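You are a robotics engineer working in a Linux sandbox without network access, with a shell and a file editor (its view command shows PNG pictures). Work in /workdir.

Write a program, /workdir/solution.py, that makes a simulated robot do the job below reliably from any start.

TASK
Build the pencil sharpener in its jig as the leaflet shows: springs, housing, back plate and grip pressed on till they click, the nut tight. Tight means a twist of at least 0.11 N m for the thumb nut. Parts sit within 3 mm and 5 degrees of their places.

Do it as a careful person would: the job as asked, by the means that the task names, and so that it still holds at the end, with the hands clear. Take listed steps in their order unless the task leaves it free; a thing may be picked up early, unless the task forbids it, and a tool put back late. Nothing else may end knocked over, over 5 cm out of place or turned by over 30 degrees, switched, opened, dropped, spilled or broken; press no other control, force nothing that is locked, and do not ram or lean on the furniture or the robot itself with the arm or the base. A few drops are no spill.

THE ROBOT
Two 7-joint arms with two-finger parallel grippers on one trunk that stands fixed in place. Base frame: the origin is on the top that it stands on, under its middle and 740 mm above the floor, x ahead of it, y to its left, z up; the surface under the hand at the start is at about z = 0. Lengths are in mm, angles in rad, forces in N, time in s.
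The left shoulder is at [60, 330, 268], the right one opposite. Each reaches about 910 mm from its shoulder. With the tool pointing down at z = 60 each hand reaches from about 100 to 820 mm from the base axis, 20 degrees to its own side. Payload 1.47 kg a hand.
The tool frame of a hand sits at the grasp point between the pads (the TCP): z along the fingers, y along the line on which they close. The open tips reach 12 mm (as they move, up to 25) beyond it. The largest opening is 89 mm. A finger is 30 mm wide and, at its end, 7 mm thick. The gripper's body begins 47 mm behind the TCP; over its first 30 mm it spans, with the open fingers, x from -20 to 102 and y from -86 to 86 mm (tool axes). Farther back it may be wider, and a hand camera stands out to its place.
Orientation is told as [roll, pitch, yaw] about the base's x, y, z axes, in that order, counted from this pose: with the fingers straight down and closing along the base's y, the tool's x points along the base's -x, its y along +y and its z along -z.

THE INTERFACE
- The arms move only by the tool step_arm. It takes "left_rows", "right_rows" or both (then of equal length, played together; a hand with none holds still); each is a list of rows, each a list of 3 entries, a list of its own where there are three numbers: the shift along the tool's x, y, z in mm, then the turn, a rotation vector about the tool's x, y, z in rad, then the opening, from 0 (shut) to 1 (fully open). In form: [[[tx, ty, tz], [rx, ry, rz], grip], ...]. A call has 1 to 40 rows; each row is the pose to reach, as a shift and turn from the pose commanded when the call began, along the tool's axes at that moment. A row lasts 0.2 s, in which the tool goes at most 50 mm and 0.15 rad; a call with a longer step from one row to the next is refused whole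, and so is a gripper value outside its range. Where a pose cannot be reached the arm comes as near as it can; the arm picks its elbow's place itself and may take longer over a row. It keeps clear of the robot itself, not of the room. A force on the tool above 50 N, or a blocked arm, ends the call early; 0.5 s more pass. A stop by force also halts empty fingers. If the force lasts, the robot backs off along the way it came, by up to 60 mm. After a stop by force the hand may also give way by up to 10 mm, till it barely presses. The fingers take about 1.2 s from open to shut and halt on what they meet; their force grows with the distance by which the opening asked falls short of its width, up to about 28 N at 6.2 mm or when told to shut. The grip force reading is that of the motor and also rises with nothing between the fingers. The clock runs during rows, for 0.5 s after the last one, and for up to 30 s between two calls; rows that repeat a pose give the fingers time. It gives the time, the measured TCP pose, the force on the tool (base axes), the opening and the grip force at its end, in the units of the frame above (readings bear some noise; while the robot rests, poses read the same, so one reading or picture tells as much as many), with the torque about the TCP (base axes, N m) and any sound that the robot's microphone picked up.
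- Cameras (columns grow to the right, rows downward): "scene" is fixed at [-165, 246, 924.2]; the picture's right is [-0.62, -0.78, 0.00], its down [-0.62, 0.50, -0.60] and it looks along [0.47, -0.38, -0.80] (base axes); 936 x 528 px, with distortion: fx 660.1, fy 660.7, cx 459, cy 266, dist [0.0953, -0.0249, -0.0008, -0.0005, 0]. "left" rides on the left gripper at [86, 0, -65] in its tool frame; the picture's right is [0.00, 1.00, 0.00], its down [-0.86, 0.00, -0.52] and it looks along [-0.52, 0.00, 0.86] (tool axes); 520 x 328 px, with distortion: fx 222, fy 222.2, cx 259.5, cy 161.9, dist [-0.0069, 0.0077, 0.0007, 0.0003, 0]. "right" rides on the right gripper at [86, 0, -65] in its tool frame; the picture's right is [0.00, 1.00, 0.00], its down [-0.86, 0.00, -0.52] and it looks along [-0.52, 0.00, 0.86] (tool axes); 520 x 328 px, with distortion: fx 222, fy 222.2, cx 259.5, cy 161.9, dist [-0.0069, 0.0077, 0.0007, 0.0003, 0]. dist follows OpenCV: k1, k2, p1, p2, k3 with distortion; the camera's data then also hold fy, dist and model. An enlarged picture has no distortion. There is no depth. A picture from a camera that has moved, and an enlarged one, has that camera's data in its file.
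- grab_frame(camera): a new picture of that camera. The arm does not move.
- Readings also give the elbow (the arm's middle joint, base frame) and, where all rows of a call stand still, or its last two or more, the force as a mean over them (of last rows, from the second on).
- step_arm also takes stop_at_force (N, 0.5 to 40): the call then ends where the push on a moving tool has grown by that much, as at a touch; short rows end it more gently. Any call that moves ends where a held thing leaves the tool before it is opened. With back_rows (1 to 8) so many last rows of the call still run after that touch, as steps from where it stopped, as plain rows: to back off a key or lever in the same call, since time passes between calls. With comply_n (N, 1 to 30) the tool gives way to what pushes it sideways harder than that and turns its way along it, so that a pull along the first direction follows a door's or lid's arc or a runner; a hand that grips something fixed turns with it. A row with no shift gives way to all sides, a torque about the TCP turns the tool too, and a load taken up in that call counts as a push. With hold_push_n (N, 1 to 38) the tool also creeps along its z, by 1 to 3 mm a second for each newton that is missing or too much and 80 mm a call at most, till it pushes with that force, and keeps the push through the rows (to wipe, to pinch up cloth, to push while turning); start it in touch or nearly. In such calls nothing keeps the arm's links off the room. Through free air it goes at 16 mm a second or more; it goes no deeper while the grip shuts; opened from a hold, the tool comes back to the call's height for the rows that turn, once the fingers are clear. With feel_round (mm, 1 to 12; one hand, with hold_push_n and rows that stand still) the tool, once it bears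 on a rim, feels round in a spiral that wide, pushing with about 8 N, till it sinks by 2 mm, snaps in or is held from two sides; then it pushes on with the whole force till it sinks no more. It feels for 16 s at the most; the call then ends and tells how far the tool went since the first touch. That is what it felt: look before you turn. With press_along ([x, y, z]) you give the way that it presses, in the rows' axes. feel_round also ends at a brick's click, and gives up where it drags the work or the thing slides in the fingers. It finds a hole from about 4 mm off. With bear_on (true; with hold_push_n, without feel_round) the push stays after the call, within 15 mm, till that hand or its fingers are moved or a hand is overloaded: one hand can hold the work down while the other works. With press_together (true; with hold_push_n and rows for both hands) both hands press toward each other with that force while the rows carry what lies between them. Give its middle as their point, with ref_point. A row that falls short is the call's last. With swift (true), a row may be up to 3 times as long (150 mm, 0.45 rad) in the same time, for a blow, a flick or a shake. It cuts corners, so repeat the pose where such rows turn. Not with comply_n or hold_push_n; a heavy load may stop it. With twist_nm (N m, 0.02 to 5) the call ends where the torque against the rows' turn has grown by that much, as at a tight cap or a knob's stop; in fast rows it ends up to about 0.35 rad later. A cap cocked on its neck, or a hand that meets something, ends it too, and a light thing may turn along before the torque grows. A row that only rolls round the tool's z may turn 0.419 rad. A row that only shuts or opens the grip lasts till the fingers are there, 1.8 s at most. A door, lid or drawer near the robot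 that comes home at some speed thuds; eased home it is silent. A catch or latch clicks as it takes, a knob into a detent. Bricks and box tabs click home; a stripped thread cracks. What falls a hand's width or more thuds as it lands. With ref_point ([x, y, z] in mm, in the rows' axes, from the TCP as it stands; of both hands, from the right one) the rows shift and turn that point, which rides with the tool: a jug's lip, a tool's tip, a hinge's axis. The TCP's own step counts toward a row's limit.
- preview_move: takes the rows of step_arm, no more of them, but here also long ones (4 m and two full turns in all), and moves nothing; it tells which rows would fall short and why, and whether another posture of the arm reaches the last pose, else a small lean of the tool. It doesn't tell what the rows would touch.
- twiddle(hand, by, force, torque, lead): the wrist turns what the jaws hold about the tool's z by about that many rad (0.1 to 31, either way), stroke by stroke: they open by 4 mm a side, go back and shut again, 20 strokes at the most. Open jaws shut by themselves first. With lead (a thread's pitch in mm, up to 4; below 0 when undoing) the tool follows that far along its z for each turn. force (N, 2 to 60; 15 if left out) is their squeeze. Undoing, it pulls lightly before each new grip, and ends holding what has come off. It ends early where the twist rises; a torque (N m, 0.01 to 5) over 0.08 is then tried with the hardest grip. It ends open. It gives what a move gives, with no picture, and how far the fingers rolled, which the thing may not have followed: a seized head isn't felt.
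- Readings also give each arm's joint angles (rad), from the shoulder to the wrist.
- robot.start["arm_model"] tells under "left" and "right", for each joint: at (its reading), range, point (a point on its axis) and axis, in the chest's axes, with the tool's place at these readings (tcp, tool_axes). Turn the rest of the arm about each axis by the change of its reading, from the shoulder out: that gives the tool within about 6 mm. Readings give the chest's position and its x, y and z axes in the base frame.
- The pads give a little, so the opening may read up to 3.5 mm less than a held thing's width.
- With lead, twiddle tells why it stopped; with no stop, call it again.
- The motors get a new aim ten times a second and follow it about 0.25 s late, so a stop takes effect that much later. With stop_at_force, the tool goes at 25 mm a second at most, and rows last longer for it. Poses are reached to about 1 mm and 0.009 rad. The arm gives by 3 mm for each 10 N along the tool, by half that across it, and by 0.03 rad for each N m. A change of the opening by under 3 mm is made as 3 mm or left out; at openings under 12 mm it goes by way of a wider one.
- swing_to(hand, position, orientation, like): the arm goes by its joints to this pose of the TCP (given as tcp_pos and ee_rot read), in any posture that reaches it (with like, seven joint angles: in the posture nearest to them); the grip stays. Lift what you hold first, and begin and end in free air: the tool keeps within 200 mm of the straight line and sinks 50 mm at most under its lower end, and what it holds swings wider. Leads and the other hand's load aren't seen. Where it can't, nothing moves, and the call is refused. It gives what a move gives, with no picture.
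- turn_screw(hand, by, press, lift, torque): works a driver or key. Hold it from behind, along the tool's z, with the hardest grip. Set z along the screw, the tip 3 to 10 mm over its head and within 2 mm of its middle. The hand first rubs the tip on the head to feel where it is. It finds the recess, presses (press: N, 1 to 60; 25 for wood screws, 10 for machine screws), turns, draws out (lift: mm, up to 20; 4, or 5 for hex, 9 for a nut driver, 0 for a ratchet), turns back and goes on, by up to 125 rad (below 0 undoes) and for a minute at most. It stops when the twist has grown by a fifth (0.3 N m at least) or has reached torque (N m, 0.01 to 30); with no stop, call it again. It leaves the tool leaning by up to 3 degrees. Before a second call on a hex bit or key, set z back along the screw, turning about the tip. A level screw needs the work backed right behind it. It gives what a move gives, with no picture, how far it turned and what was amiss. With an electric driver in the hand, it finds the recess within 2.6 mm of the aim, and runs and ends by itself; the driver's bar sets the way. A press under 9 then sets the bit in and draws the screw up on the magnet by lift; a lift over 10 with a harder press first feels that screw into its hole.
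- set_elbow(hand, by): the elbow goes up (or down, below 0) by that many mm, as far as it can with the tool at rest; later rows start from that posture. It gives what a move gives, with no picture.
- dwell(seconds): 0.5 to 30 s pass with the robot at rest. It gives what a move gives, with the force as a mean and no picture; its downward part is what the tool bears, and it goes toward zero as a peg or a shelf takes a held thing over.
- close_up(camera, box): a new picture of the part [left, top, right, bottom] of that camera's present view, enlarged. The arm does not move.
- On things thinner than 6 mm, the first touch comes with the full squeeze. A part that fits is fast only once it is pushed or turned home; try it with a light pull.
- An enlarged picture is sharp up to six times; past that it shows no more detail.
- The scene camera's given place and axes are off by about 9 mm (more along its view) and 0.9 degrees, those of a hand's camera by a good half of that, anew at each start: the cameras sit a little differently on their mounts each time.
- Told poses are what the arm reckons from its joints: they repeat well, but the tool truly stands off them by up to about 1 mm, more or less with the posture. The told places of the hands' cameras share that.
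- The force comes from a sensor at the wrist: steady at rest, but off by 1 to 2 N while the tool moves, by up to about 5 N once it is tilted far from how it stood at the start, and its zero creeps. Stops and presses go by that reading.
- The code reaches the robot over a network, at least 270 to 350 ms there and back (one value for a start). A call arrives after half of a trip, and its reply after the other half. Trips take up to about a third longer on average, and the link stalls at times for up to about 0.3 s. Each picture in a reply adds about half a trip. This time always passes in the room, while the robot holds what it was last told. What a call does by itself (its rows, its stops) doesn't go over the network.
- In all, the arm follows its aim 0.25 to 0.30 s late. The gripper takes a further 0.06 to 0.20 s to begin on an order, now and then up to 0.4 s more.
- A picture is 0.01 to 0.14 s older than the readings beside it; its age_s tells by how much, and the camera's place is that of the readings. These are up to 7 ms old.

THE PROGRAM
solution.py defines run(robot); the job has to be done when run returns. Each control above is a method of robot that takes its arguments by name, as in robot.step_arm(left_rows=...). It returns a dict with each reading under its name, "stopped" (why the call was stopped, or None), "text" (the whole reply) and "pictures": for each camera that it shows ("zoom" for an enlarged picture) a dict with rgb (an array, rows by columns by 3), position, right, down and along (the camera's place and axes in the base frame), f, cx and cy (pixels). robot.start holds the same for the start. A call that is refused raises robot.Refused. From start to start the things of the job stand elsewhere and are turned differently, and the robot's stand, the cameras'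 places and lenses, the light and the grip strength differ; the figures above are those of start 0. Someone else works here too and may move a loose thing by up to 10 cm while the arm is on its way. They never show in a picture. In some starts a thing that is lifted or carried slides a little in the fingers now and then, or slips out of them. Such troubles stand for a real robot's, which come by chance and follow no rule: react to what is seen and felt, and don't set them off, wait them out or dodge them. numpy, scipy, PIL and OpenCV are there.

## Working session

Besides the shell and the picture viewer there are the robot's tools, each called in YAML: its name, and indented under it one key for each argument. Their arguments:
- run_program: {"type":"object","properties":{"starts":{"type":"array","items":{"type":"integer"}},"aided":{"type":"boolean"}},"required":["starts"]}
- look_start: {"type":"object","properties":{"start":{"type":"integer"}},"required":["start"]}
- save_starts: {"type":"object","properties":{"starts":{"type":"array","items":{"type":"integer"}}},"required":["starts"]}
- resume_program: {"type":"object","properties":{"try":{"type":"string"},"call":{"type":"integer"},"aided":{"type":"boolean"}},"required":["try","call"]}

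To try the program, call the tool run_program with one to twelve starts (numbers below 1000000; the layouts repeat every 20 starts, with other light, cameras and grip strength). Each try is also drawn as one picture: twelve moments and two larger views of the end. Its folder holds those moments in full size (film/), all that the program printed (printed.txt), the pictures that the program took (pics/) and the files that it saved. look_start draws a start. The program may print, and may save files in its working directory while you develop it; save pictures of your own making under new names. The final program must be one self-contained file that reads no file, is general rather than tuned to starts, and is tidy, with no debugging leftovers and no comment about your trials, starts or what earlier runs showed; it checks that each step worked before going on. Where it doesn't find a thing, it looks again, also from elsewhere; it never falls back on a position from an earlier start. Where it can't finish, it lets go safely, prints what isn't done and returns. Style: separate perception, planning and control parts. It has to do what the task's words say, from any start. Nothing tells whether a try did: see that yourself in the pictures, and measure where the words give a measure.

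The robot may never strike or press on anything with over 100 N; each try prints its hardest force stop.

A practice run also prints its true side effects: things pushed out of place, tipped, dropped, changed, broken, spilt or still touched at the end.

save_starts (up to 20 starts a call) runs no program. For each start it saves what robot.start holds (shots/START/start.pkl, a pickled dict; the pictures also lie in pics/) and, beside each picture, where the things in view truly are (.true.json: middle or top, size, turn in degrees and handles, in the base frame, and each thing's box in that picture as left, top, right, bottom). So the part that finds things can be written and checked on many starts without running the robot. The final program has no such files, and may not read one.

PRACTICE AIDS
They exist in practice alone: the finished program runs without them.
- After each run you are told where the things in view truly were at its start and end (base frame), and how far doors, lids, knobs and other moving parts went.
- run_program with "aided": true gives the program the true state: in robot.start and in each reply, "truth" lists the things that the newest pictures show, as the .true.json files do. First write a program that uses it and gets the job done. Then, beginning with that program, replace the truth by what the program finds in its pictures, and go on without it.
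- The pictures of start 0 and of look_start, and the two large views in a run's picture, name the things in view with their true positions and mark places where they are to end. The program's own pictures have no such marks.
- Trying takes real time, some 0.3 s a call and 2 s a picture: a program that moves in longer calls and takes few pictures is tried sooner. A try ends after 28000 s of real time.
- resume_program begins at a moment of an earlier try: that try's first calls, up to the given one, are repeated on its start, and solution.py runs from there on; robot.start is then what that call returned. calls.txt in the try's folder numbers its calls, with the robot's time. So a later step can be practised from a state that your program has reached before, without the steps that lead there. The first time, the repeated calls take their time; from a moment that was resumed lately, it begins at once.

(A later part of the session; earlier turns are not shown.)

```bash
cd /workdir; cat src/60_job.py
```

```text
# =============================================================================
# The job
# =============================================================================


class Job:
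    """The right arm builds.  The left one fetches what the right can't take, and stops the crank while the nut is tightened."""

    TRIES = 12
    CLEAR_HEIGHT = 95.0
    THREAD_PITCH, NUT_TORQUE = 0.8, 0.16
    PROBES = [(0, 0)] + [(r * np.cos(a), r * np.sin(a)) for r, first in ((0.7, 0), (0.8, 0.8), (1.5, 0.4))
                         for a in first + np.array([0, 2, 1, 3]) * np.pi / 2]

    def __init__(self, robot):
        self.builder, self.helper = Arm(robot, "right"), Arm(robot, "left")
        self.world = World([self.builder.base, self.helper.base])
        self.planner = Planner(self.world, self.builder, self.helper)
        self.arm, self.load, self.setbacks = self.helper, None, 0
        self.todo = [("find the jig", self.find_jig), ("find the parts", self.find_parts)]
        for part in STEPS:
            self.todo.append((f"fit the {part.name}", partial(self.add, part)))
            if part is SPINDLE:
                self.todo.append(("turn the spindle to its place", self.set_spindle))
            if part is NUT:
                self.todo += [("run the nut down", self.run_nut_down), ("tighten the nut", self.tighten_nut)]
            if part in (NUT, GRIP):
                self.todo.append(("turn the crank to its place", self.set_crank))
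        self.todo.append(("take the hands away", self.withdraw))

    def run(self):
        while self.todo:
            self.persist(*self.todo[0])
            self.todo.pop(0)

    def persist(self, name, step):
        last = None
        for self.setbacks in range(self.TRIES):
            try:
                if last:
                    self.back_off()
                if isinstance(last, Unreachable):
                    with suppress(Unreachable):
                        self.travel_to_any(self.arm, self.planner.open_places(self.arm))
                return step()
            except Setback as setback:
                print(f"Setback in '{name}': {setback}.")
                last = setback
        raise Stuck(f"can't {name}")

    # ----- Getting about -----

    def use(self, arm):
        """Hands the work area over to an arm."""
        if arm is not self.arm:
            self.travel(self.arm, self.planner.parking[self.arm], 0)
            self.arm = arm

    def travel(self, arm, goal, opening=None, beyond=()):
        """Takes a hand to a pose, feeling its way wherever it is low; it has to be able to go on to the poses beyond."""
        opening = arm.opening if opening is None else opening
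        boxes, ready = (hand_boxes(width) + ([self.load.box] if self.load else []) for width in (arm.opening, opening))
        way = self.planner.route(arm, goal, boxes, ready, self.load)
        if way is None:
            raise Unreachable(f"the {arm.side} arm has no clear way")
        stride = Arm.CARRYING_SHIFT if self.load else Arm.ROW_SHIFT
        arm.go(way.rise, stride=stride)
        if way.slow:
            arm.turn_to(way.stops[1])
            self.load.barred.append(way.lane)
            arm.go(way.stops[2:-1], stride=stride)
            self.load.barred.pop()
        for stop in way.stops[-1 if way.slow else 1:]:
            arm.swing(stop)
        if not self.load and abs(opening - arm.opening) > 2:
            arm.open_to(opening)
        if distance(arm.aim, goal) > 1 or beyond:
            if not arm.can_follow([*way.descent, goal, *beyond]):
                raise Unreachable(f"the {arm.side} arm can't reach the place")
            path = steps_along([*way.descent, goal], 20, 0.1)
            free = [pose for pose in path if pose[2, 3] + min(box[4] for box in ready) > self.CLEAR_HEIGHT]
            if free:
                arm.go(free[1::2] + free[-1:], stride=stride)
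            if len(free) < len(path):
                arm.go(path[len(free):], stop_at_force=7)

    def travel_to_any(self, arm, goals, opening=None):
        """Goes to the first of these poses that the arm can get to, and returns it."""
        for goal in islice((goal for goal in goals if self.planner.reaches(arm, goal)), 25):
            self.planner.refused.append((arm, goal))
            with suppress(Unreachable):
                self.travel(arm, goal, opening)
                return self.planner.refused.pop()[1]
        raise Unreachable(f"the {arm.side} arm can't get to any of the places")

    def back_off(self):
        """After a setback, lifts the hand clear of the work and notes whether it has lost its part."""
        arm, load = self.arm, self.load
        if load and arm.load_width is None:
            self.world.last_seen[load.pick.part], self.load = load.pose, None
        if JIG in self.world.poses and distance_across(arm.aim, self.world.frame) < 110:
            lowest = self.load.box[4] if self.load else -finger_reach(arm.opening)
            arm.go([shifted(arm.aim, dz=max(0.0, self.world.top + 15 - arm.aim[2, 3] - lowest))], stop_at_force=12)

    def withdraw(self):
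        self.travel(self.arm, turned(self.arm.base, self.world.frame @ flat(z=Arm.LOOKOUT_HEIGHT), 0))

    # ----- Finding things -----

    def lookouts(self, near, reach, stations):
        """Looks over the table, first within reach of a place; yields the pictures from each station."""
        cells = self.world.cells()
        wanted = np.exp(-np.linalg.norm(cells[:, :2] - near[:2, 3], axis=1) / reach)
        self.use(self.builder)
        for _ in range(stations):
            self.travel_to_any(self.builder, self.planner.viewpoints(cells, wanted), 0)
            views = self.builder.panorama()
            yield views
            for view in views:
                wanted[view.sample(view.free_of(self.world.stand), cells) > 0.5] *= 0.05

    def survey(self, things, near, stations=9):
        """Looks over the table, first near a place, till the things are found."""
        world, views = self.world, []
        for fresh in self.lookouts(near, 400 if len(things) > 1 else 150, stations):
            views = views[-12:] * self.builder.calibrated + fresh
            world.review(fresh)
            for thing in world.loose() if JIG in world.poses else [JIG]:
                if thing not in world.poses and (fit := world.seek(thing, views)).score > thing.sure:
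                    world.put(thing, fit.pose)
            if all(thing in world.poses for thing in things):
                return

    def look_round(self, place):
        """Pictures of a place from three sides."""
        views = []
        for goals in self.planner.views_round(self.arm, place):
            with suppress(Unreachable):
                self.travel_to_any(self.arm, goals, 0)
                views += [self.arm.picture([130, top, 390, top + 164]) for top in (0, 76)]
        return views

    def recover(self, part):
        """Looks closely for a part that may have fallen: where it was lost, then wherever it seems to show from afar."""
        world, middle = self.world, flat(*part.shape.middle)
        lost = world.last_seen[part] @ middle
        views = self.look_round(lost)
        looks, best = [(lost, views)] if len(views) > 2 else [], world.seek_fallen(part, views, lost)
        lookouts = self.lookouts(lost, 150, 7)
        while best.score < part.sure_fallen and (views := next(lookouts, None)):
            hint = world.seek_fallen(part, views)
            place = hint.pose @ middle
            if hint.score < 0.5 * part.sure_fallen:
                continue
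            close = next((close for other, close in looks if distance_across(place, other) < 40), None)
            if close is None:
                close = self.look_round(place) or views
                looks.append((place, close))
                best = best_of([best, world.seek_fallen(part, close, place)])
            again = examine_fallen(close, part, world.bodies(LEAFLET), 0.3, hint.pose)
            if again.score > max(0.9 * best.score, 0.5 * part.sure_fallen):
                best = best_of([best, again, hint])
        if best.score > 0.65 * part.sure_fallen:
            views = [view for _, close in looks for view in close]
            world.put(part, right_way_up(views, best.pose) if part is HOUSING else best.pose)

    def find(self, thing):
        if thing in self.world.touched:
            self.recover(thing)
        else:
            self.survey([thing], self.world.last_seen.get(thing, self.world.frame))
        if thing not in self.world.poses:
            raise Stuck(f"the {thing.name} is nowhere to be seen")

    def find_jig(self):
        world, arm = self.world, self.builder
        world.forget(JIG)
        self.find(JIG)
        self.planner.choose_parking(arm)
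        self.travel(arm, world.frame @ flat(-20, 0, Arm.LOOKOUT_HEIGHT), 0)
        view = arm.whole_picture()
        leaflet = find_leaflet(view, world.frame)
        if leaflet.score > LEAFLET.sure:
            world.put(LEAFLET, leaflet.pose)
        self.calibrate(arm)
        if LEAFLET in world.poses:
            view.pose = view.hand @ arm.mount
            world.put(LEAFLET, find_leaflet(view, world.frame).pose)

    def calibrate(self, arm):
        """Measures how an arm's camera sits, from pictures of the jig."""
        world, views = self.world, []
        for goal in self.planner.calibration_views(arm):
            with suppress(Unreachable):
                self.travel_to_any(arm, [goal], FULL_OPENING)
                views.append(self.picture_of(JIG, 12))
        if len(views) < 3:
            raise Setback("the jig can't be seen from enough sides")
        fit, mount = calibrate(views, world.shape(JIG), world.frame, world.around(world.frame, *world.members(JIG)), arm.mount)
        if fit.score < (0.47 if arm is self.builder else 0.35):
            raise Setback("the pictures of the jig don't agree")
        arm.mount, arm.calibrated = mount, True
        if arm is self.builder:
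            world.put(JIG, upright(fit.pose))

    def find_parts(self):
        self.survey(self.world.loose(), self.world.frame, 6)

    def picture_of(self, thing, margin=4.0):
        return self.arm.picture_of(apply(self.world.poses[thing], self.world.shape(thing).corners), margin)

    # ----- Taking and setting down -----

    def add(self, part):
        """Brings a part into its seat.  One that isn't held as it has to be is set down in a good place and taken again."""
        for _ in range(12):
            if part in self.world.fitted:
                return self.inspect(part)
            if not self.load:
                if part is HOUSING and self.setbacks > 1:
                    self.check_drawer()
                if part not in self.world.poses:
                    self.find(self.world.holder(part))
                self.take(self.planner.first_to_take(part))
            elif self.load.pick.part is part and self.load.ready:
                self.fit()
            else:
                self.set_down()
        raise Setback(f"the {part.name} can't be brought to hand")

    def take(self, part):
        """Takes a part.  The grasp is chosen anew if it is awkward, or if the part, seen closely, needs another heading."""
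        world, holder = self.world, self.world.holder(part)
        try:
            for _ in range(2):
                pick = self.approach(part)
                for thing in dict.fromkeys([holder, part]):
                    if not world.locate(thing, [self.picture_of(thing, 12)], 3 if thing is holder else 1):
                        raise Setback(f"the {thing.name} isn't where it was")
                if awkwardness(part, pick.grasp) < 2 and pick.hand(world.poses[part])[:3, 1] @ pick.arm.aim[:3, 1] > 0.98:
                    break
            self.grasp(pick)
        except Setback:
            world.forget(world.holder(part))
            raise

    def approach(self, part):
        """Brings a hand above a part, ready to take it; returns how."""
        world = self.world
        for _ in range(18):
            pick, pose = self.planner.pick(part), world.poses[part]
            if pick is None:
                break
            self.use(pick.arm)
            if not pick.arm.calibrated:
                self.calibrate(pick.arm)
            top = max(thing.shape.heights(world.poses[thing]).max() for thing in world.members(world.holder(part)))
            try:
                self.travel(pick.arm, pick.hover(pose, top), pick.grasp.opening, [pick.hand(pose)])
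                return pick
            except Unreachable:
                self.planner.refused.append((pick.arm, pick.hand(pose)))
        self.planner.refused.clear()
        self.planner.bumps.clear()
        if part in world.touched and part not in world.pegged:
            self.drag(part)
        raise Unreachable(f"there is no way to take the {part.name} where it is")

    def drag(self, part):
        """Drags a part into the open under the shut finger tips."""
        world, arm = self.world, self.builder
        self.use(arm)
        for start, shift in islice(self.planner.drags(part), 12):
            with suppress(Unreachable):
                self.travel(arm, shifted(start, dz=30), 0, [start, shifted(start, *shift)])
                arm.follow([shifted(start, dz=5), shifted(start, dz=-6)], 3, stop_at_force=3)
                arm.rub(shifted(arm.aim, *shift), 5)
                world.put(part, shifted(world.poses[part], *shift))
                return arm.go([shifted(arm.aim, dz=35)], stride=15)

    def grasp(self, pick):
        """From above a part: goes down round it, makes sure that it is still there, shuts the fingers and lifts it."""
        world, arm, part = self.world, pick.arm, pick.part
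        hand = pick.hand(world.poses[part])
        world.touched.add(part)
        self.planner.bumps.append(hand)
        if arm.follow([drawn_back(hand, arm.aim[2, 3] - hand[2, 3]), hand], stop_at_force=6) and distance(arm.pose, hand) > 1.5:
            raise Setback(f"the fingers met something beside the {part.name}")
        if not world.locate(part, [self.picture_of(part)], 1) or distance(pick.hand(world.poses[part]), hand) > 3.5:
            raise Setback(f"the {part.name} isn't between the fingers")
        arm.open_to(pick.grasp.squeeze)
        views = [self.picture_of(part)]
        held = inverse(views[0].hand) @ world.poses[part] @ flat(yaw=pick.turn)
        fit, slid = world.locate_held(part, pick.grasp, held, views)
        if not world.shows(part, fit) or not -5 < arm.opening - pick.grasp.width < 2.5:
            arm.open_to(pick.grasp.opening)
            raise Setback(f"the fingers didn't get hold of the {part.name}")
        self.planner.bumps.pop()
        world.lift(part)
        self.load, arm.load_width = Load(pick, fit.pose if slid else held, fit.pose), arm.opening
        arm.go([drawn_back(arm.aim, 35 + 25 * max(0.0, pick.grasp.lean))], stop_at_force=12)
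        self.measure_load()

    def measure_load(self, views=None):
        load, part = self.load, self.load.pick.part
        corners = apply(load.pose, part.shape.corners)
        fit, slid = self.world.locate_held(part, load.pick.grasp, load.taken, views or [self.arm.picture_of(corners, 15)])
        if slid or not self.world.shows(part, fit):
            fit, slid = self.world.locate_held(part, load.pick.grasp, load.taken, [self.arm.picture_of(corners, 50)])
        if not self.world.shows(part, fit):
            load.doubt = 30.0
            raise Setback(f"the {part.name} isn't seen in the fingers")
        load.taken, load.held, load.doubt = fit.pose if slid else load.taken, fit.pose, 0.0

    def release(self, pose, gap, rise):
        """Lets the part go where it stands, and draws the fingers up."""
        pick, self.load = self.load.pick, None
        self.world.put(pick.part, pose)
        pick.arm.open_to(pick.grasp.width + gap)
        pick.arm.go([shifted(pick.arm.aim, dz=rise)], stride=15)

    def set_down(self):
        """Lowers the part till it touches.  If it does so early, and again in another place, it hangs lower than it seems.

        One that had fallen over is looked for anew, as it may roll or stand otherwise than thought.
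        """
        arm, load = self.arm, self.load
        with suppress(Setback):
            self.measure_load()
        above = self.travel_to_any(arm, (shifted(hand, dz=20 + load.doubt) for hand in self.planner.spots(load)))
        arm.follow([shifted(above, dz=-23 - load.doubt)], stop_at_force=4)
        if above[2, 3] - arm.pose[2, 3] < 15 and not load.bumped:
            load.bumped = True
            self.planner.bumps.append(above)
            arm.go([shifted(above, dz=20)])
            raise Setback(f"something is in the way of the {load.pick.part.name}")
        self.release(load.pick.part.shape.on_table(load.pose), 10, 35)
        if tilt_of(load.pick.grasp.frame) > 0.3:
            self.world.forget(load.pick.part)

    # ----- Fitting -----

    def fit(self):
        world, arm, load = self.world, self.builder, self.load
        part = load.pick.part
        height, base = part.halts[0]
        spin = self.planner.spin_for(load)
        target = world.target(part, base, height) @ flat(yaw=spin)
        self.travel(arm, load.hand_for(shifted(target, dz=max(height + 10, world.top + 18 - target[2, 3]))))
        self.measure_load()
        for number, (height, base) in enumerate(part.halts):
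            if number:
                self.feel_down(target, height, height + 1.5)
            target = self.line_up(height, base, spin)
        self.feel_down(target, part.rest if part.slides_home else part.rest - 2.5, part.rest + part.leeway)
        if part.clicks and not arm.press():
            load.tries += 1
            raise Setback(f"the {part.name} didn't click")
        rest = flat(z=part.rest) if part is NUT else leaning(CRANK_SAG * (part is CRANK))
        world.fitted.append(part)
        self.release(flat(*load.pose[:2, 3], target[2, 3], yaw_of(load.pose)) @ rest, 5, 45)

    def line_up(self, height, base, spin):
        """Halts the part above its seat, measures it and what it has to meet, and brings the two in line; returns the seat."""
        world, arm, load = self.world, self.builder, self.load
        part = load.pick.part
        halt = load.hand_for(shifted(world.target(part, base, height), dz=height) @ flat(yaw=spin)) @ flat(part.peek)
        arm.follow([shifted(halt, dz=arm.aim[2, 3] - halt[2, 3]), halt], stop_at_force=5)
        if distance(arm.pose, halt) > 3:
            load.tries += 1
            raise Setback(f"the {part.name} met something above its seat")
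        both = np.r_[apply(load.pose, part.shape.corners), apply(world.frame @ part.seat, part.shape.corners)]
        views = [self.picture_of(JIG), arm.picture_of(both, 2)]
        self.measure_load(views)
        if not load.ready:
            raise Setback(f"the {part.name} has slid in the fingers")
        extra = [(part.shape, views[0].hand @ load.held)]
        world.locate_jig(views, extra)
        if base is not JIG:
            world.locate_fitted(base, views, extra)
        target = world.target(part, base, height) @ flat(yaw=spin)
        arm.arrive(load.hand_for(shifted(target, dz=height)), 0.025 if height > 20 or part.turns == ROUND else 0.0)
        return target

    def feel_down(self, target, goal, enough):
        """Lowers the part towards a height above its seat; if it catches before it is low enough, it is tried a bit aside."""
        arm, load = self.builder, self.load
        part = load.pick.part
        probes = [shifted(target, dx, dy) for dx, dy in self.PROBES]
        if part is CRANK:
            probes[1:1] = [target @ flat(yaw=turn) for turn in (0.14, -0.14)]
        for number, probe in enumerate(probes):
            hand = load.hand_for(probe)
            if number:
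                arm.go([shifted(arm.aim, dz=2.5)])
                arm.arrive(shifted(hand, dz=arm.pose[2, 3] - hand[2, 3]), 0.0)
            gently = part.touch < 2 and arm.aim[2, 3] - hand[2, 3] < goal + 12
            stride, touch = (0.4, part.touch) if gently else (Arm.ROW_SHIFT, max(part.touch, 3))
            arm.follow([shifted(hand, dz=goal)], stride, stop_at_force=touch)
            if arm.pose[2, 3] - hand[2, 3] < enough:
                return
        load.tries += 1
        raise Setback(f"the {part.name} catches on something")

    def sides_of(self, part):
        """Yields pictures of a fitted part: from where the hand is, then from two more sides."""
        yield self.picture_of(part, 10)
        for turn in (-1.2, 1.2):
            above = flat(*self.world.poses[part][:2, 3], self.world.top + 45)
            self.travel(self.builder, turned(self.builder.base, above, turn))
            yield self.picture_of(part, 10)

    def inspect(self, part):
        """Looks, from several sides if need be, whether a part that was let go sits in its seat."""
        world, arm = self.world, self.builder
        for view in self.sides_of(part):
            views = [view]
            if part in (ROLLER, RING, HOUSING, BACK, COLLAR):
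                views.append(arm.picture_of(apply(world.poses[SPINDLE], [(0, 0, 50), (0, 0, 84)]), 12))
                world.locate_fitted(SPINDLE, views, [])
            if world.seated(part, views):
                return
        world.fitted.remove(part)
        world.forget(part)
        raise Setback(f"the {part.name} isn't in its seat")

    def check_drawer(self):
        """The drawer stands loose under the housing, and keeps it from going on if it has been pushed out of its seat."""
        self.use(self.builder)
        self.travel(self.builder, self.world.frame @ DRAWER.seat @ flat(z=self.world.top + 25, yaw=np.pi))
        self.add(DRAWER)

    # ----- The spindle, the nut and the crank -----

    def set_spindle(self):
        """Turns the spindle by its shaft till its arm points at the drawer."""
        for _ in range(4):
            angle = self.world.locate_spindle(list(self.sides_of(SPINDLE)))
            if abs(angle) < 0.3:
                return
            self.hand_over_axis(angle / 2, SPINDLE.seat[2, 3] + 54)
            self.builder.roll(-angle)
            self.builder.go([shifted(self.builder.aim, dz=40)], stride=15)
        raise Setback("the spindle doesn't stay in its place")

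    def hand_over_axis(self, turn, tip=NUT.seat[2, 3] + 5.5):
        """Brings the builder's open fingers beside the nut, or with their tips at another height on the spindle."""
        arm, goal = self.builder, turned(self.builder.base, self.world.frame @ flat(z=tip + finger_reach(24)), turn)
        if distance(arm.aim, goal) > 8:
            self.travel(arm, shifted(goal, dz=40), 34)
            arm.go([goal], stop_at_force=6)
            return
        if arm.opening < 33:
            arm.open_to(34)
        arm.swing(goal)

    def crank_angle(self):
        """How far the crank stands from its place, as seen from beside the nut."""
        for turn in (2.6, 0.8, -1.2):
            self.hand_over_axis(turn)
            view = self.builder.picture_of(apply(self.world.frame @ CRANK.seat, at_height(circle(0, 0, 55), 12)))
            angle = self.world.locate_crank([view])
            if angle is not None:
                return angle
        raise Setback("the crank isn't seen")

    def stroke(self, sweep):
        """Turns the nut clockwise.  The hand bears down on it meanwhile, which brakes the spindle."""
        self.hand_over_axis(2.6)
        return self.builder.roll(-sweep, hold_push_n=6, twist_nm=0.06)

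    def run_nut_down(self):
        """Turns the nut till the crank lies level under it and turns with it."""
        for _ in range(7):
            self.stroke(5.2)
        angle = self.crank_angle()
        for _ in range(8):
            sweep = 5.2 if self.world.crank_sags else float(np.clip(angle % (2 * np.pi), 1.5, 5.2))
            stopped, expected = self.stroke(sweep), angle - sweep
            angle = self.crank_angle()
            if (stopped and not self.world.crank_sags) or abs(wrap(angle - expected)) < 0.4:
                return
        raise Setback("the nut doesn't come down on the crank")

    def set_crank(self, tolerance=0.025):
        """Turns the crank to its place by the nut.

        The pads pull the nut's flats into line, so each turn begins where the last one ended.
        """
        turn = np.inf
        for _ in range(6):
            angle = self.crank_angle()
            if abs(angle) < tolerance:
                return
            turn = turn if abs(turn - angle) < 2.6 else angle / 2
            self.hand_over_axis(turn)
            self.builder.roll(-angle)
            turn -= angle
        raise Setback("the crank doesn't stay in its place")

    def tighten_nut(self):
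        """Twists the nut while the helper's fingers stand in the crank's way."""
        helper = self.helper
        self.set_crank(0.5)
        plan = self.planner.crank_stop()
        if plan is None:
            raise Stuck("the left hand can't get to the crank")
        (high, ready, stop), turn, angle = plan
        self.hand_over_axis(turn)
        try:
            helper.swing(high)
            helper.go([ready, stop @ flat(z=30)])
            helper.go([stop], stop_at_force=6)
            for _ in range(12):
                self.hand_over_axis(turn)
                if "torque asked for" in (self.builder.twiddle(angle, self.THREAD_PITCH, self.NUT_TORQUE) or ""):
                    break
            else:
                raise Setback("the nut doesn't get tight")
        finally:
            if distance(helper.aim, stop) < distance(high, stop) - 5:
                helper.go([ready, high], stride=20)
            helper.swing(self.planner.parking[helper])
        self.crank_angle()
        if not self.world.seated(NUT, [self.picture_of(NUT, 10)]):
            raise Setback("the nut doesn't sit on the crank")

    # ----- Giving up -----

    def let_go(self):
        """Sets down what is held, and takes the hand away."""
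        with suppress(Setback):
            self.back_off()
        with suppress(Setback):
            if self.load:
                self.set_down()
        with suppress(Setback):
            self.withdraw()


def run(robot):
    """Does the job.  Whatever ends it early, nothing is left in the hands."""
    job = Job(robot)
    try:
        job.run()
        print("The sharpener is built.")
    except Exception as reason:
        job.let_go()
        print(f"Stopped: {reason}. Not done: {'; '.join(name for name, _ in job.todo)}.")
```

```bash
cd /workdir; cat src/38_world.py; cat src/36_fallen.py
```

```text
class World:
    """Where the things stand, which parts are still on their pegs, and which are in the jig."""

    AREA = np.array([(-280, -580), (220, 520)])
    ROOM_ENDS = (350, 540)
    SEEN, SEATED = 0.3, 0.4

    def __init__(self, bases):
        self.stand = [(TRUNK, flat())] + [(ARM_BASE, flat(*base)) for base in bases]
        self.poses, self.last_seen, self.pegged, self.fitted = {}, {}, list(PEGS), []
        self.table, self.touched, self.crank_sags = np.zeros((0, 2)), set(), True

    @property
    def frame(self):
        """The jig's frame, or a place ahead of the robot as long as the jig isn't found."""
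        return self.poses.get(JIG, flat(280))

    @property
    def top(self):
        """The height of what is built so far."""
        return max(self.poses[part][2, 3] + part.shape.height for part in [JIG, *self.fitted])

    def holds(self, skeleton):
        """Whether an arm keeps well off the walls beyond the table, or at least no nearer to them than its shoulder."""
        points = apply(inverse(self.frame), skeleton)[:, :2]
        return bool((points < np.maximum(self.ROOM_ENDS, points[0] + 20)).all())

    def bodies(self, *without):
        return [(thing.shape, pose) for thing, pose in self.poses.items() if thing not in without]

    def around(self, pose, *without):
        """The bodies that may hide something at this place."""
        bodies = self.stand + self.bodies(LEAFLET, *without)
        return [(shape, at) for shape, at in bodies if distance(at, pose) < shape.radius + 140]

    def members(self, thing):
        """The thing itself and what sits fast on it."""
        riders = {BLOCK: self.pegged, JIG: [part for part in self.fitted if part not in TURNING]}
        return [thing] + riders.get(thing, [])

    def shape(self, thing):
        """A thing's shape with all that sits fast on it."""
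        if thing is BLOCK:
            return joined([(BLOCK.shape, flat())] + [(part.shape, PEGS[part]) for part in self.pegged])
        if thing is JIG and self.fitted:
            return joined([(part.shape, inverse(self.frame) @ self.poses[part]) for part in self.members(JIG)])
        return thing.shape

    def holder(self, part):
        return BLOCK if part in self.pegged else part

    def loose(self):
        """The things that stand on the table by themselves, the largest first."""
        things = [BLOCK] + [part for part in STEPS if part not in self.pegged + self.fitted]
        return sorted(things, key=lambda thing: -len(thing.shape.tops) * thing.shape.spacing ** 2)

    def put(self, thing, pose):
        """Notes where a thing is; what is on the block or in the jig goes with it."""
        if thing is BLOCK:
            self.poses.update({part: pose @ PEGS[part] for part in self.pegged})
        if thing is JIG:
            self.poses.update({part: pose @ inverse(self.frame) @ self.poses[part] for part in self.fitted})
        self.poses[thing] = self.last_seen[thing] = pose
        if abs(pose[2, 3]) < 3:
            self.table = np.r_[self.table, apply(pose, thing.shape.corners[::3])[:, :2]]

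    def forget(self, thing):
        for member in self.members(thing):
            self.poses.pop(member, None)

    def lift(self, part):
        """Notes that a part is in a hand."""
        self.forget(part)
        self.pegged = [other for other in self.pegged if other is not part]

    def foreseen(self, part):
        """The world as it will be when this part's turn has come."""
        later = copy(self)
        later.fitted = STEPS[:STEPS.index(part)]
        later.poses = {**self.poses, **{other: self.frame @ other.seat for other in later.fitted}}
        return later

    def cells(self):
        """Points all over the part of the table where things may stand."""
        return apply(self.frame, at_height(grid(*self.AREA, 25), 0))

    def open_table(self, view):
        """The mask of the pixels that show the part of the table where things may be."""
        points = apply(inverse(self.frame), view.onto_plane(np.indices(view.size).T, 0))[..., :2]
        inside = ((points > self.AREA[0]) & (points < self.AREA[1])).all(-1)
        return inside * view.free_of(self.stand + self.bodies(JIG, BLOCK, *STEPS))

    def seek(self, thing, views):
        """The best fit for a thing that stands somewhere on the table."""
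        cells = self.cells()[:, :2]
        fit = search(views, self.shape(thing), thing.turns, cells.min(0), cells.max(0), self.stand + self.bodies())
        return replace(fit, pose=thing.shape.on_table(fit.pose))

    def seek_fallen(self, part, views, place=None):
        """The best fit for a part that may also lie on its side, or on the things near a place."""
        known = self.bodies(LEAFLET)
        strays = [StrayEdges(view, self.open_table(view), known) for view in views]
        tops = np.vstack([apply(pose, shape.tops) for shape, pose in known])
        tops = [] if place is None else tops[np.linalg.norm(tops[:, :2] - place[:2, 3], axis=1) < 110, 2]
        fits = [fit for levels in ([0], tops) if len(levels) for fit in search_fallen(strays, part, levels, known)]
        return most_telling([self.seek(part, views), *fits], strays, part.shape)

    def shows(self, thing, fit):
        """Whether a fit from near by tells that a thing is there.  The clear drawer hardly shows when it lies."""
        return fit.score > (self.SEEN / 2.5 if thing is DRAWER and tilt_of(fit.pose) > 0.3 else self.SEEN)

    def review(self, views):
        """Forgets the loose things that these views don't show where they were."""
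        for thing in self.loose():
            if thing in self.poses:
                shape, pose = self.shape(thing), self.poses[thing]
                others = self.around(pose, *self.members(thing))
                if share_in_view(views, shape, pose, others) > 0.8:
                    fit = examine(views, shape, pose, thing.turns, others)
                    if fit.score < 0.8 * thing.sure or distance(fit.pose, pose) > 6:
                        self.forget(thing)

    def locate(self, thing, views, doubt):
        """Measures a thing's place from near by, given how far off it may be; tells whether it is there.

        The ring gear's heading is easily mistaken from afar.
        """
        shape, pose = self.shape(thing), self.poses[thing]
        spread = (doubt, doubt, 0.1, 1e-4, 1e-4, 1e-4 if thing.turns == ROUND and tilt_of(pose) < 0.1 else 0.03 * doubt)
        widths = (2.5, 1.5, 0.8, 0.4, 0.2, 0.2)[0 if doubt > 2 else 1:]
        others = self.around(pose, *self.members(thing))
        fit = refine(views, shape, pose, spread, others, widths, flat(*pose[:3, 3]))
        if thing is RING and fit.score < thing.sure:
            turned_round = find_heading(views, shape, fit.pose, (1, 1, 0.1, 1e-4, 1e-4, 0.1), others)
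            fit = turned_round if turned_round.score > fit.score + 0.1 else fit
        if fit.score > self.SEEN:
            self.put(thing, fit.pose)
        return self.shows(thing, fit)

    def locate_jig(self, views, extra):
        others = extra + [(part.shape, self.poses[part]) for part in self.fitted if part in TURNING]
        fit = refine(views, self.shape(JIG), self.frame, (0.7, 0.7, 0.3, 1e-4, 1e-4, 0.003), others, (0.8, 0.4, 0.2, 0.2))
        if fit.score > self.SEEN:
            self.put(JIG, upright(fit.pose))

    def locate_fitted(self, part, views, extra):
        """Measures how a part sits in the jig.  The spindle leans in its bush and turns by itself."""
        pose = self.poses[part]
        others = extra + self.around(pose, part)
        if part is SPINDLE:
            fit, *turned = (refine(views, part.shape, pose @ flat(yaw=turn), (0.4, 0.4, 0.05, 0.015, 0.015, 0.1), others,
                                   (1.2, 0.8, 0.4, 0.2, 0.15), pivot=pose @ flat(z=10)) for turn in (0, -0.25, 0.25))
            fit = best_of(turned) if best_of(turned).score > fit.score + 0.02 else fit
        else:
            spread = (0.5, 0.5, 0.05, 1e-4, 1e-4, 1e-4 if part.turns == ROUND else 0.03)
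            fit = refine(views, part.shape, pose, spread, others, (0.8, 0.4, 0.2, 0.2))
        if fit.score > 0.9 * part.sure:
            self.poses[part] = fit.pose
        if part is SPINDLE and ROLLER in self.fitted:
            self.poses[ROLLER] = self.target(ROLLER, SPINDLE, 28)

    def seated(self, part, views):
        """Whether the views show a part in its seat."""
        pose = self.poses[part]
        spread = (1, 1, 0.3, 0.015, 0.03 if part is CRANK else 0.015, 1e-4 if part.turns == ROUND else 0.05)
        fit = refine(views, part.shape, pose, spread, self.around(pose, part))
        if fit.score < self.SEATED or distance(fit.pose, pose) > 2.2:
            return False
        if part not in (CRANK, NUT):
            self.locate_fitted(part, views, [])
        return True

    def locate_spindle(self, views):
        """Finds which way the spindle's arm points; gives the angle from its place."""
        pose = self.poses[SPINDLE]
        fit = find_heading(views, SPINDLE.shape, pose, (0.5, 0.5, 0.3, 0.015, 0.015, 0.1), self.around(pose, SPINDLE))
        self.poses[SPINDLE] = pose @ flat(yaw=yaw_of(fit.pose) - yaw_of(pose))
        return wrap(yaw_of(fit.pose) - yaw_of(self.frame @ SPINDLE.seat))

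    def locate_crank(self, views):
        """Finds which way the crank points, and whether it still sags for want of the nut.

        Gives the angle from its place, or None.
        """
        seat = self.frame @ CRANK.seat
        shape = joined([(CRANK.shape, flat())] + [(GRIP.shape, inverse(CRANK.seat) @ GRIP.seat)] * (GRIP in self.fitted))
        fit = find_heading(views, shape, seat, (0.5, 0.5, 0.3, 0.005, 0.03, 0.1), self.around(seat, CRANK, GRIP))
        if fit.score < self.SEEN:
            return None
        self.poses[CRANK], self.crank_sags = flat(*fit.pose[:2, 3], seat[2, 3], yaw_of(fit.pose)), tilt_of(fit.pose) > 0.03
        for part in (NUT, GRIP):
            if part in self.fitted:
                self.poses[part] = self.poses[CRANK] @ inverse(CRANK.seat) @ part.seat
        return wrap(yaw_of(fit.pose) - yaw_of(seat))

    def locate_held(self, part, grasp, held, views):
        """A part's pose in the hand's frame, and whether it has slid from how it was held.

        It slides in the plane of the pads, and any way but down takes more proof.
        """
        hand = views[0].hand
        pose, pivot = hand @ held, hand @ flat(-grasp.aside, 0, 6 - finger_reach(grasp.width))
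        others, twist = self.around(pose, part), 1e-4 if part.turns == ROUND else 0.1
        fitted = partial(refine, views, part.shape, others=others, pivot=pivot)
        firm = fitted(pose, (1, 1, 0.2, 0.003, 0.01, twist if part is SPINDLE else twist / 5))

        def slides(shifts, drops, tips):
            return [shifted(pivot @ flat(x) @ leaning(tip) @ inverse(pivot) @ pose, dz=-drop)
                    for x, drop, tip in product(shifts, drops, tips)]

        def credit(fit):
            shift = apply(fit.pose, part.shape.middle) - apply(pose, part.shape.middle)
            below_pads = apply(inverse(hand) @ fit.pose, part.shape.corners)[:, 2].max() < -finger_reach(grasp.width) - 3
            return fit.score - below_pads - 0.06 - np.clip(0.02 * (np.hypot(*shift[:2]) + max(0.0, shift[2])), 0.02, 0.2)

        guesses = slides([0], (0, 5), (0, -0.2, 0.2))
        if firm.score < 0.5:
            guesses += likeliest(views, part.shape, slides((-6, 0, 6), range(0, 36, 5), np.linspace(-0.9, 0.9, 13)), others, 6)
        loose = max((fitted(guess, (3, 1, 3, 0.003, 0.12, twist), widths=(2, 1.2, 0.8, 0.4, 0.2, 0.2)) for guess in guesses),
                    key=credit)
        slid = credit(loose) > firm.score
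        fit = loose if slid else firm
        return replace(fit, pose=inverse(hand) @ fit.pose), slid

    def target(self, part, base, height):
        """Where a part has to go, judged by the part that it meets on its way down from that height."""
        seat = self.frame @ part.seat
        met, last = (self.poses[other] @ inverse(other.seat) @ part.seat for other in (base, part.halts[-1][1]))
        turns_with_it = part.turns != ROUND and part.halts[-1][1].turns != ROUND
        return flat(*apply(met, (0, 0, height / 2))[:2], seat[2, 3], yaw_of(last if turns_with_it else seat))


class StrayEdges:
    """The edges in a view's mask that no known body explains: for eight directions, each pixel's distance from them."""

    def __init__(self, view, mask, known):
        gx, gy, light = view.slopes(1.0)
        doubled = (gx * gx - gy * gy).sum(2) + 2j * (gx * gy).sum(2)
        edges = (np.abs(doubled) > (0.025 * light) ** 2) & (mask > 0)
        traces = [EdgeTrace(view, shape, pose, known, 0) for shape, pose in known]
        pixels = np.vstack([trace.pixels for trace in traces]).round().astype(int)
        normals = np.vstack([trace.normals for trace in traces]) @ (1, 1j)
        self.view, self.gaps = view, np.zeros((8, *edges.shape), np.float32)
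        for gaps, turn in zip(self.gaps, np.exp(-0.25j * np.pi * np.arange(8))):
            explained = np.zeros(edges.shape, np.uint8)
            explained[tuple(pixels[np.abs(np.angle(normals ** 2 * turn)) < 1.4].T[::-1])] = 1
            stray = edges & (np.abs(np.angle(doubled * turn)) < 0.6) & (cv2.dilate(explained, np.ones((9, 9))) == 0)
            gaps[:] = cv2.distanceTransform(np.uint8(~stray), cv2.DIST_L2, 3)
        self.pixels = np.argwhere(self.gaps.min(0) == 0)[:, ::-1]

    def match(self, edges, poses, width):
        """For each pose: the weight of the edge points that fall near stray edges, and of those that are in view."""
        points, tangents, _, radius, weights = (column.astype(np.float32) for column in edges)
        near = self.view.contains(self.view.project(apply_all(poses, points.mean(0))), -40)
        local = (inverse(self.view.pose) @ poses[near]).astype(np.float32).transpose(0, 2, 1)
        places = points @ local[:, :3, :3] + local[:, 3:, :3]
        normals = unit(np.cross(tangents @ local[:, :3, :3], places))
        places += radius[:, None] * normals
        scale = self.view.focal / np.maximum(places[..., 2:], 1.0)
        column, row = (self.view.centre + scale * places[..., :2]).clip(0, self.view.size - 1).round().astype(int).T
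        direction = np.round(np.arctan2(normals[..., 1], normals[..., 0]) * 8 / np.pi).astype(int).T % 8
        seen, sums = self.view.clear[row, column], np.zeros((2, len(poses)))
        sums[:, near] = weights @ (seen * np.exp(-self.gaps[direction, row, column] / (width * scale.T[0]))), weights @ seen
        return sums

    def covered(self, shape, pose):
        """How many of the stray edges' pixels a thing at this pose accounts for."""
        return np.count_nonzero(self.view.free_of([(shape, pose)])[tuple(self.pixels.T[::-1])] == 0)

    def scatter(self, part, levels, random, count):
        """Random poses in which a part rests at one of these levels, aslant if above the table, and touches a stray edge."""
        level, rests = random.choice(levels, count), part.shape.rests
        stances = rests[(random.normal((0, 0, 0.5), 1, (count, 3)) @ rests[:, 2, :3].T).argmax(1)]
        poses = (from_vector(np.outer(level > 3, (0, 0, 0, 1, 1, 0)) * random.normal(0, 0.25, (count, 6)))
                 @ from_vector(np.outer(random.uniform(-np.pi, np.pi, count), (0, 0, 0, 0, 0, 1))) @ stances)
        poses[:, 2, 3] += level
        touching = apply_all(poses, random.choice(part.shape.edges[0], count))
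        poses[:, :3, 3] += self.view.onto_plane(random.choice(self.pixels, count), touching[:, 2:]) - touching
        return poses


def fallen_guesses(strays, part, levels):
    """Rough poses for a part that may lie in any way: many random ones climb towards the stray edges, and the best are kept."""
    shape, random, free = part.shape, np.random.default_rng(0), float(max(levels) > 3)
    usable = np.flatnonzero((shape.edges[3] < 1) | ~shape.edges[2].any(1))
    edges = [column[usable[np.linspace(0, len(usable) - 1, 90).astype(int)]] for column in shape.edges]
    size, total = np.ptp(shape.corners, axis=0).max(), sum(len(stray.pixels) for stray in strays)

    def scores(poses, width):
        near, seen = np.sum([stray.match(edges, poses, width) for stray in strays], 0)
        return near / np.maximum(seen, (1 + free) * edges[4].sum())

    widths = np.geomspace(1 + size / 25, 0.6, 16)
    seeds = [stray.scatter(part, levels, random, 1 + 10000 * len(stray.pixels) // total) for stray in strays * 6]
    poses = np.vstack(seeds)[np.argsort(-np.concatenate([scores(batch, widths[0]) for batch in seeds]))[:400]]
    for width in widths:
        tries = np.repeat(poses, 16, 0)
        steps = from_vector(random.normal(0, width, (len(tries), 6)) * (1, 1, free, 2 * free / size, 2 * free / size, 2 / size))
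        steps[::16] = np.eye(4)
        centres = apply_all(tries, shape.middle)
        steps[:, :3, 3] += centres - apply_all(steps[:, :3, :3] @ np.eye(3, 4), centres)
        tries = steps @ tries
        tries[:, 2, 3] -= (tries[:, 2, :3] @ shape.corners.T + tries[:, 2, 3:]).min(1).clip(None, 0)
        rating = scores(tries, width).reshape(-1, 16)
        poses = tries[16 * np.arange(len(poses)) + rating.argmax(1)][np.argsort(-rating.max(1))]
    guesses = []
    for pose in poses:
        if all(np.abs(apply(pose - other, [(0, 0, 0), (0, 0, size)])).max() > size / 3 for other in guesses):
            guesses.append(pose)
    return guesses[:10]


def examine_fallen(views, part, known, slack, pose):
    """Fits a fallen part.  With more slack a fit is freer to match anything, and counts less; so does one upside down."""
    fit = examine(views, part.shape, pose, part.turns, known, slack)
    share = share_in_view(views, part.shape, fit.pose, known) * (part.shape.heights(fit.pose).min() > -1.5)
    return replace(fit, score=fit.score * min(1.0, 1.6 * share) * (1 - 0.04 * slack - 0.03 * (tilt_of(fit.pose) > 2.6)))


def rolls(shape, pose):
    """The poses to which a thing that lies on the table can roll about its axis and stay there."""
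    now, *others = np.arctan2(*np.vstack([pose[2, :3], shape.rests[1:, 2, :3]]).T[1::-1])
    return [shape.on_table(pose @ flat(yaw=now - other)) for other in np.unique(np.round(others, 1))]


def search_fallen(strays, part, levels, known):
    """Fits for a part that may lie in any way at one of these levels over the table, among the known bodies."""
    fitted = partial(examine_fallen, [stray.view for stray in strays], part, known, 2.0 if max(levels) > 3 else 0.3)
    strays = [stray for stray in strays if len(stray.pixels)]
    fits = [*map(fitted, fallen_guesses(strays, part, levels) if strays else [])]
    fits += map(fitted, look_alikes(part.shape, best_of(fits).pose, part.turns))
    if part is SPINDLE and max(levels) <= 3 and tilt_of(best_of(fits).pose) > 0.6:
        fits += map(fitted, rolls(part.shape, best_of(fits).pose))
    return fits


def most_telling(fits, strays, shape):
    """The best fit's score, with the pose of that good fit at the same place which also accounts for most stray edges."""
    best, middle = best_of(fits), flat(*shape.middle)
    rivals = [fit for fit in fits if fit.score >= 0.6 * best.score and distance(fit.pose @ middle, best.pose @ middle) < 12]
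    chosen = max(rivals, key=lambda fit: fit.score * (1 + sum(stray.covered(shape, fit.pose) for stray in strays)))
    return Fit(chosen.pose, best.score)


def right_way_up(views, pose):
    """The housing's pose, turned over if the lettering on it stands on its head: few letters are tall, and none hang low."""
    heights, vote = np.arange(18, 34.1, 0.25), 0.0
    x, z = np.meshgrid(np.arange(-70, 14, 0.3), heights)
    for view, y in product(views, BODY[2:]):
        points = apply(pose, np.dstack([x, np.full(x.shape, y), z]))
        sight = view.pose[:3, 3] - points.mean((0, 1))
        sharpness = np.sign(y) * (sight @ pose[:3, 1]) * view.focal / (sight @ sight)
        seen = view.sample(view.clear, points).min(0) > 0.99
        if sharpness > 0.5 and seen.mean() > 0.6:
            rows = np.log(view.sample(view.rgb, points)[:, seen, 0] + 6.0).mean(1)
            ink = np.linspace(rows[:6].mean(), rows[-6:].mean(), len(rows)) - rows
            ink = (ink - 0.15 * ink.max()).clip(0) + 1e-9
            vote += sharpness ** 2 * ink @ (heights - np.average(heights, weights=ink)) ** 3
    return pose if vote >= 0 else pose @ from_vector([0, 0, HOUSING.shape.height, np.pi, 0, 0])
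```

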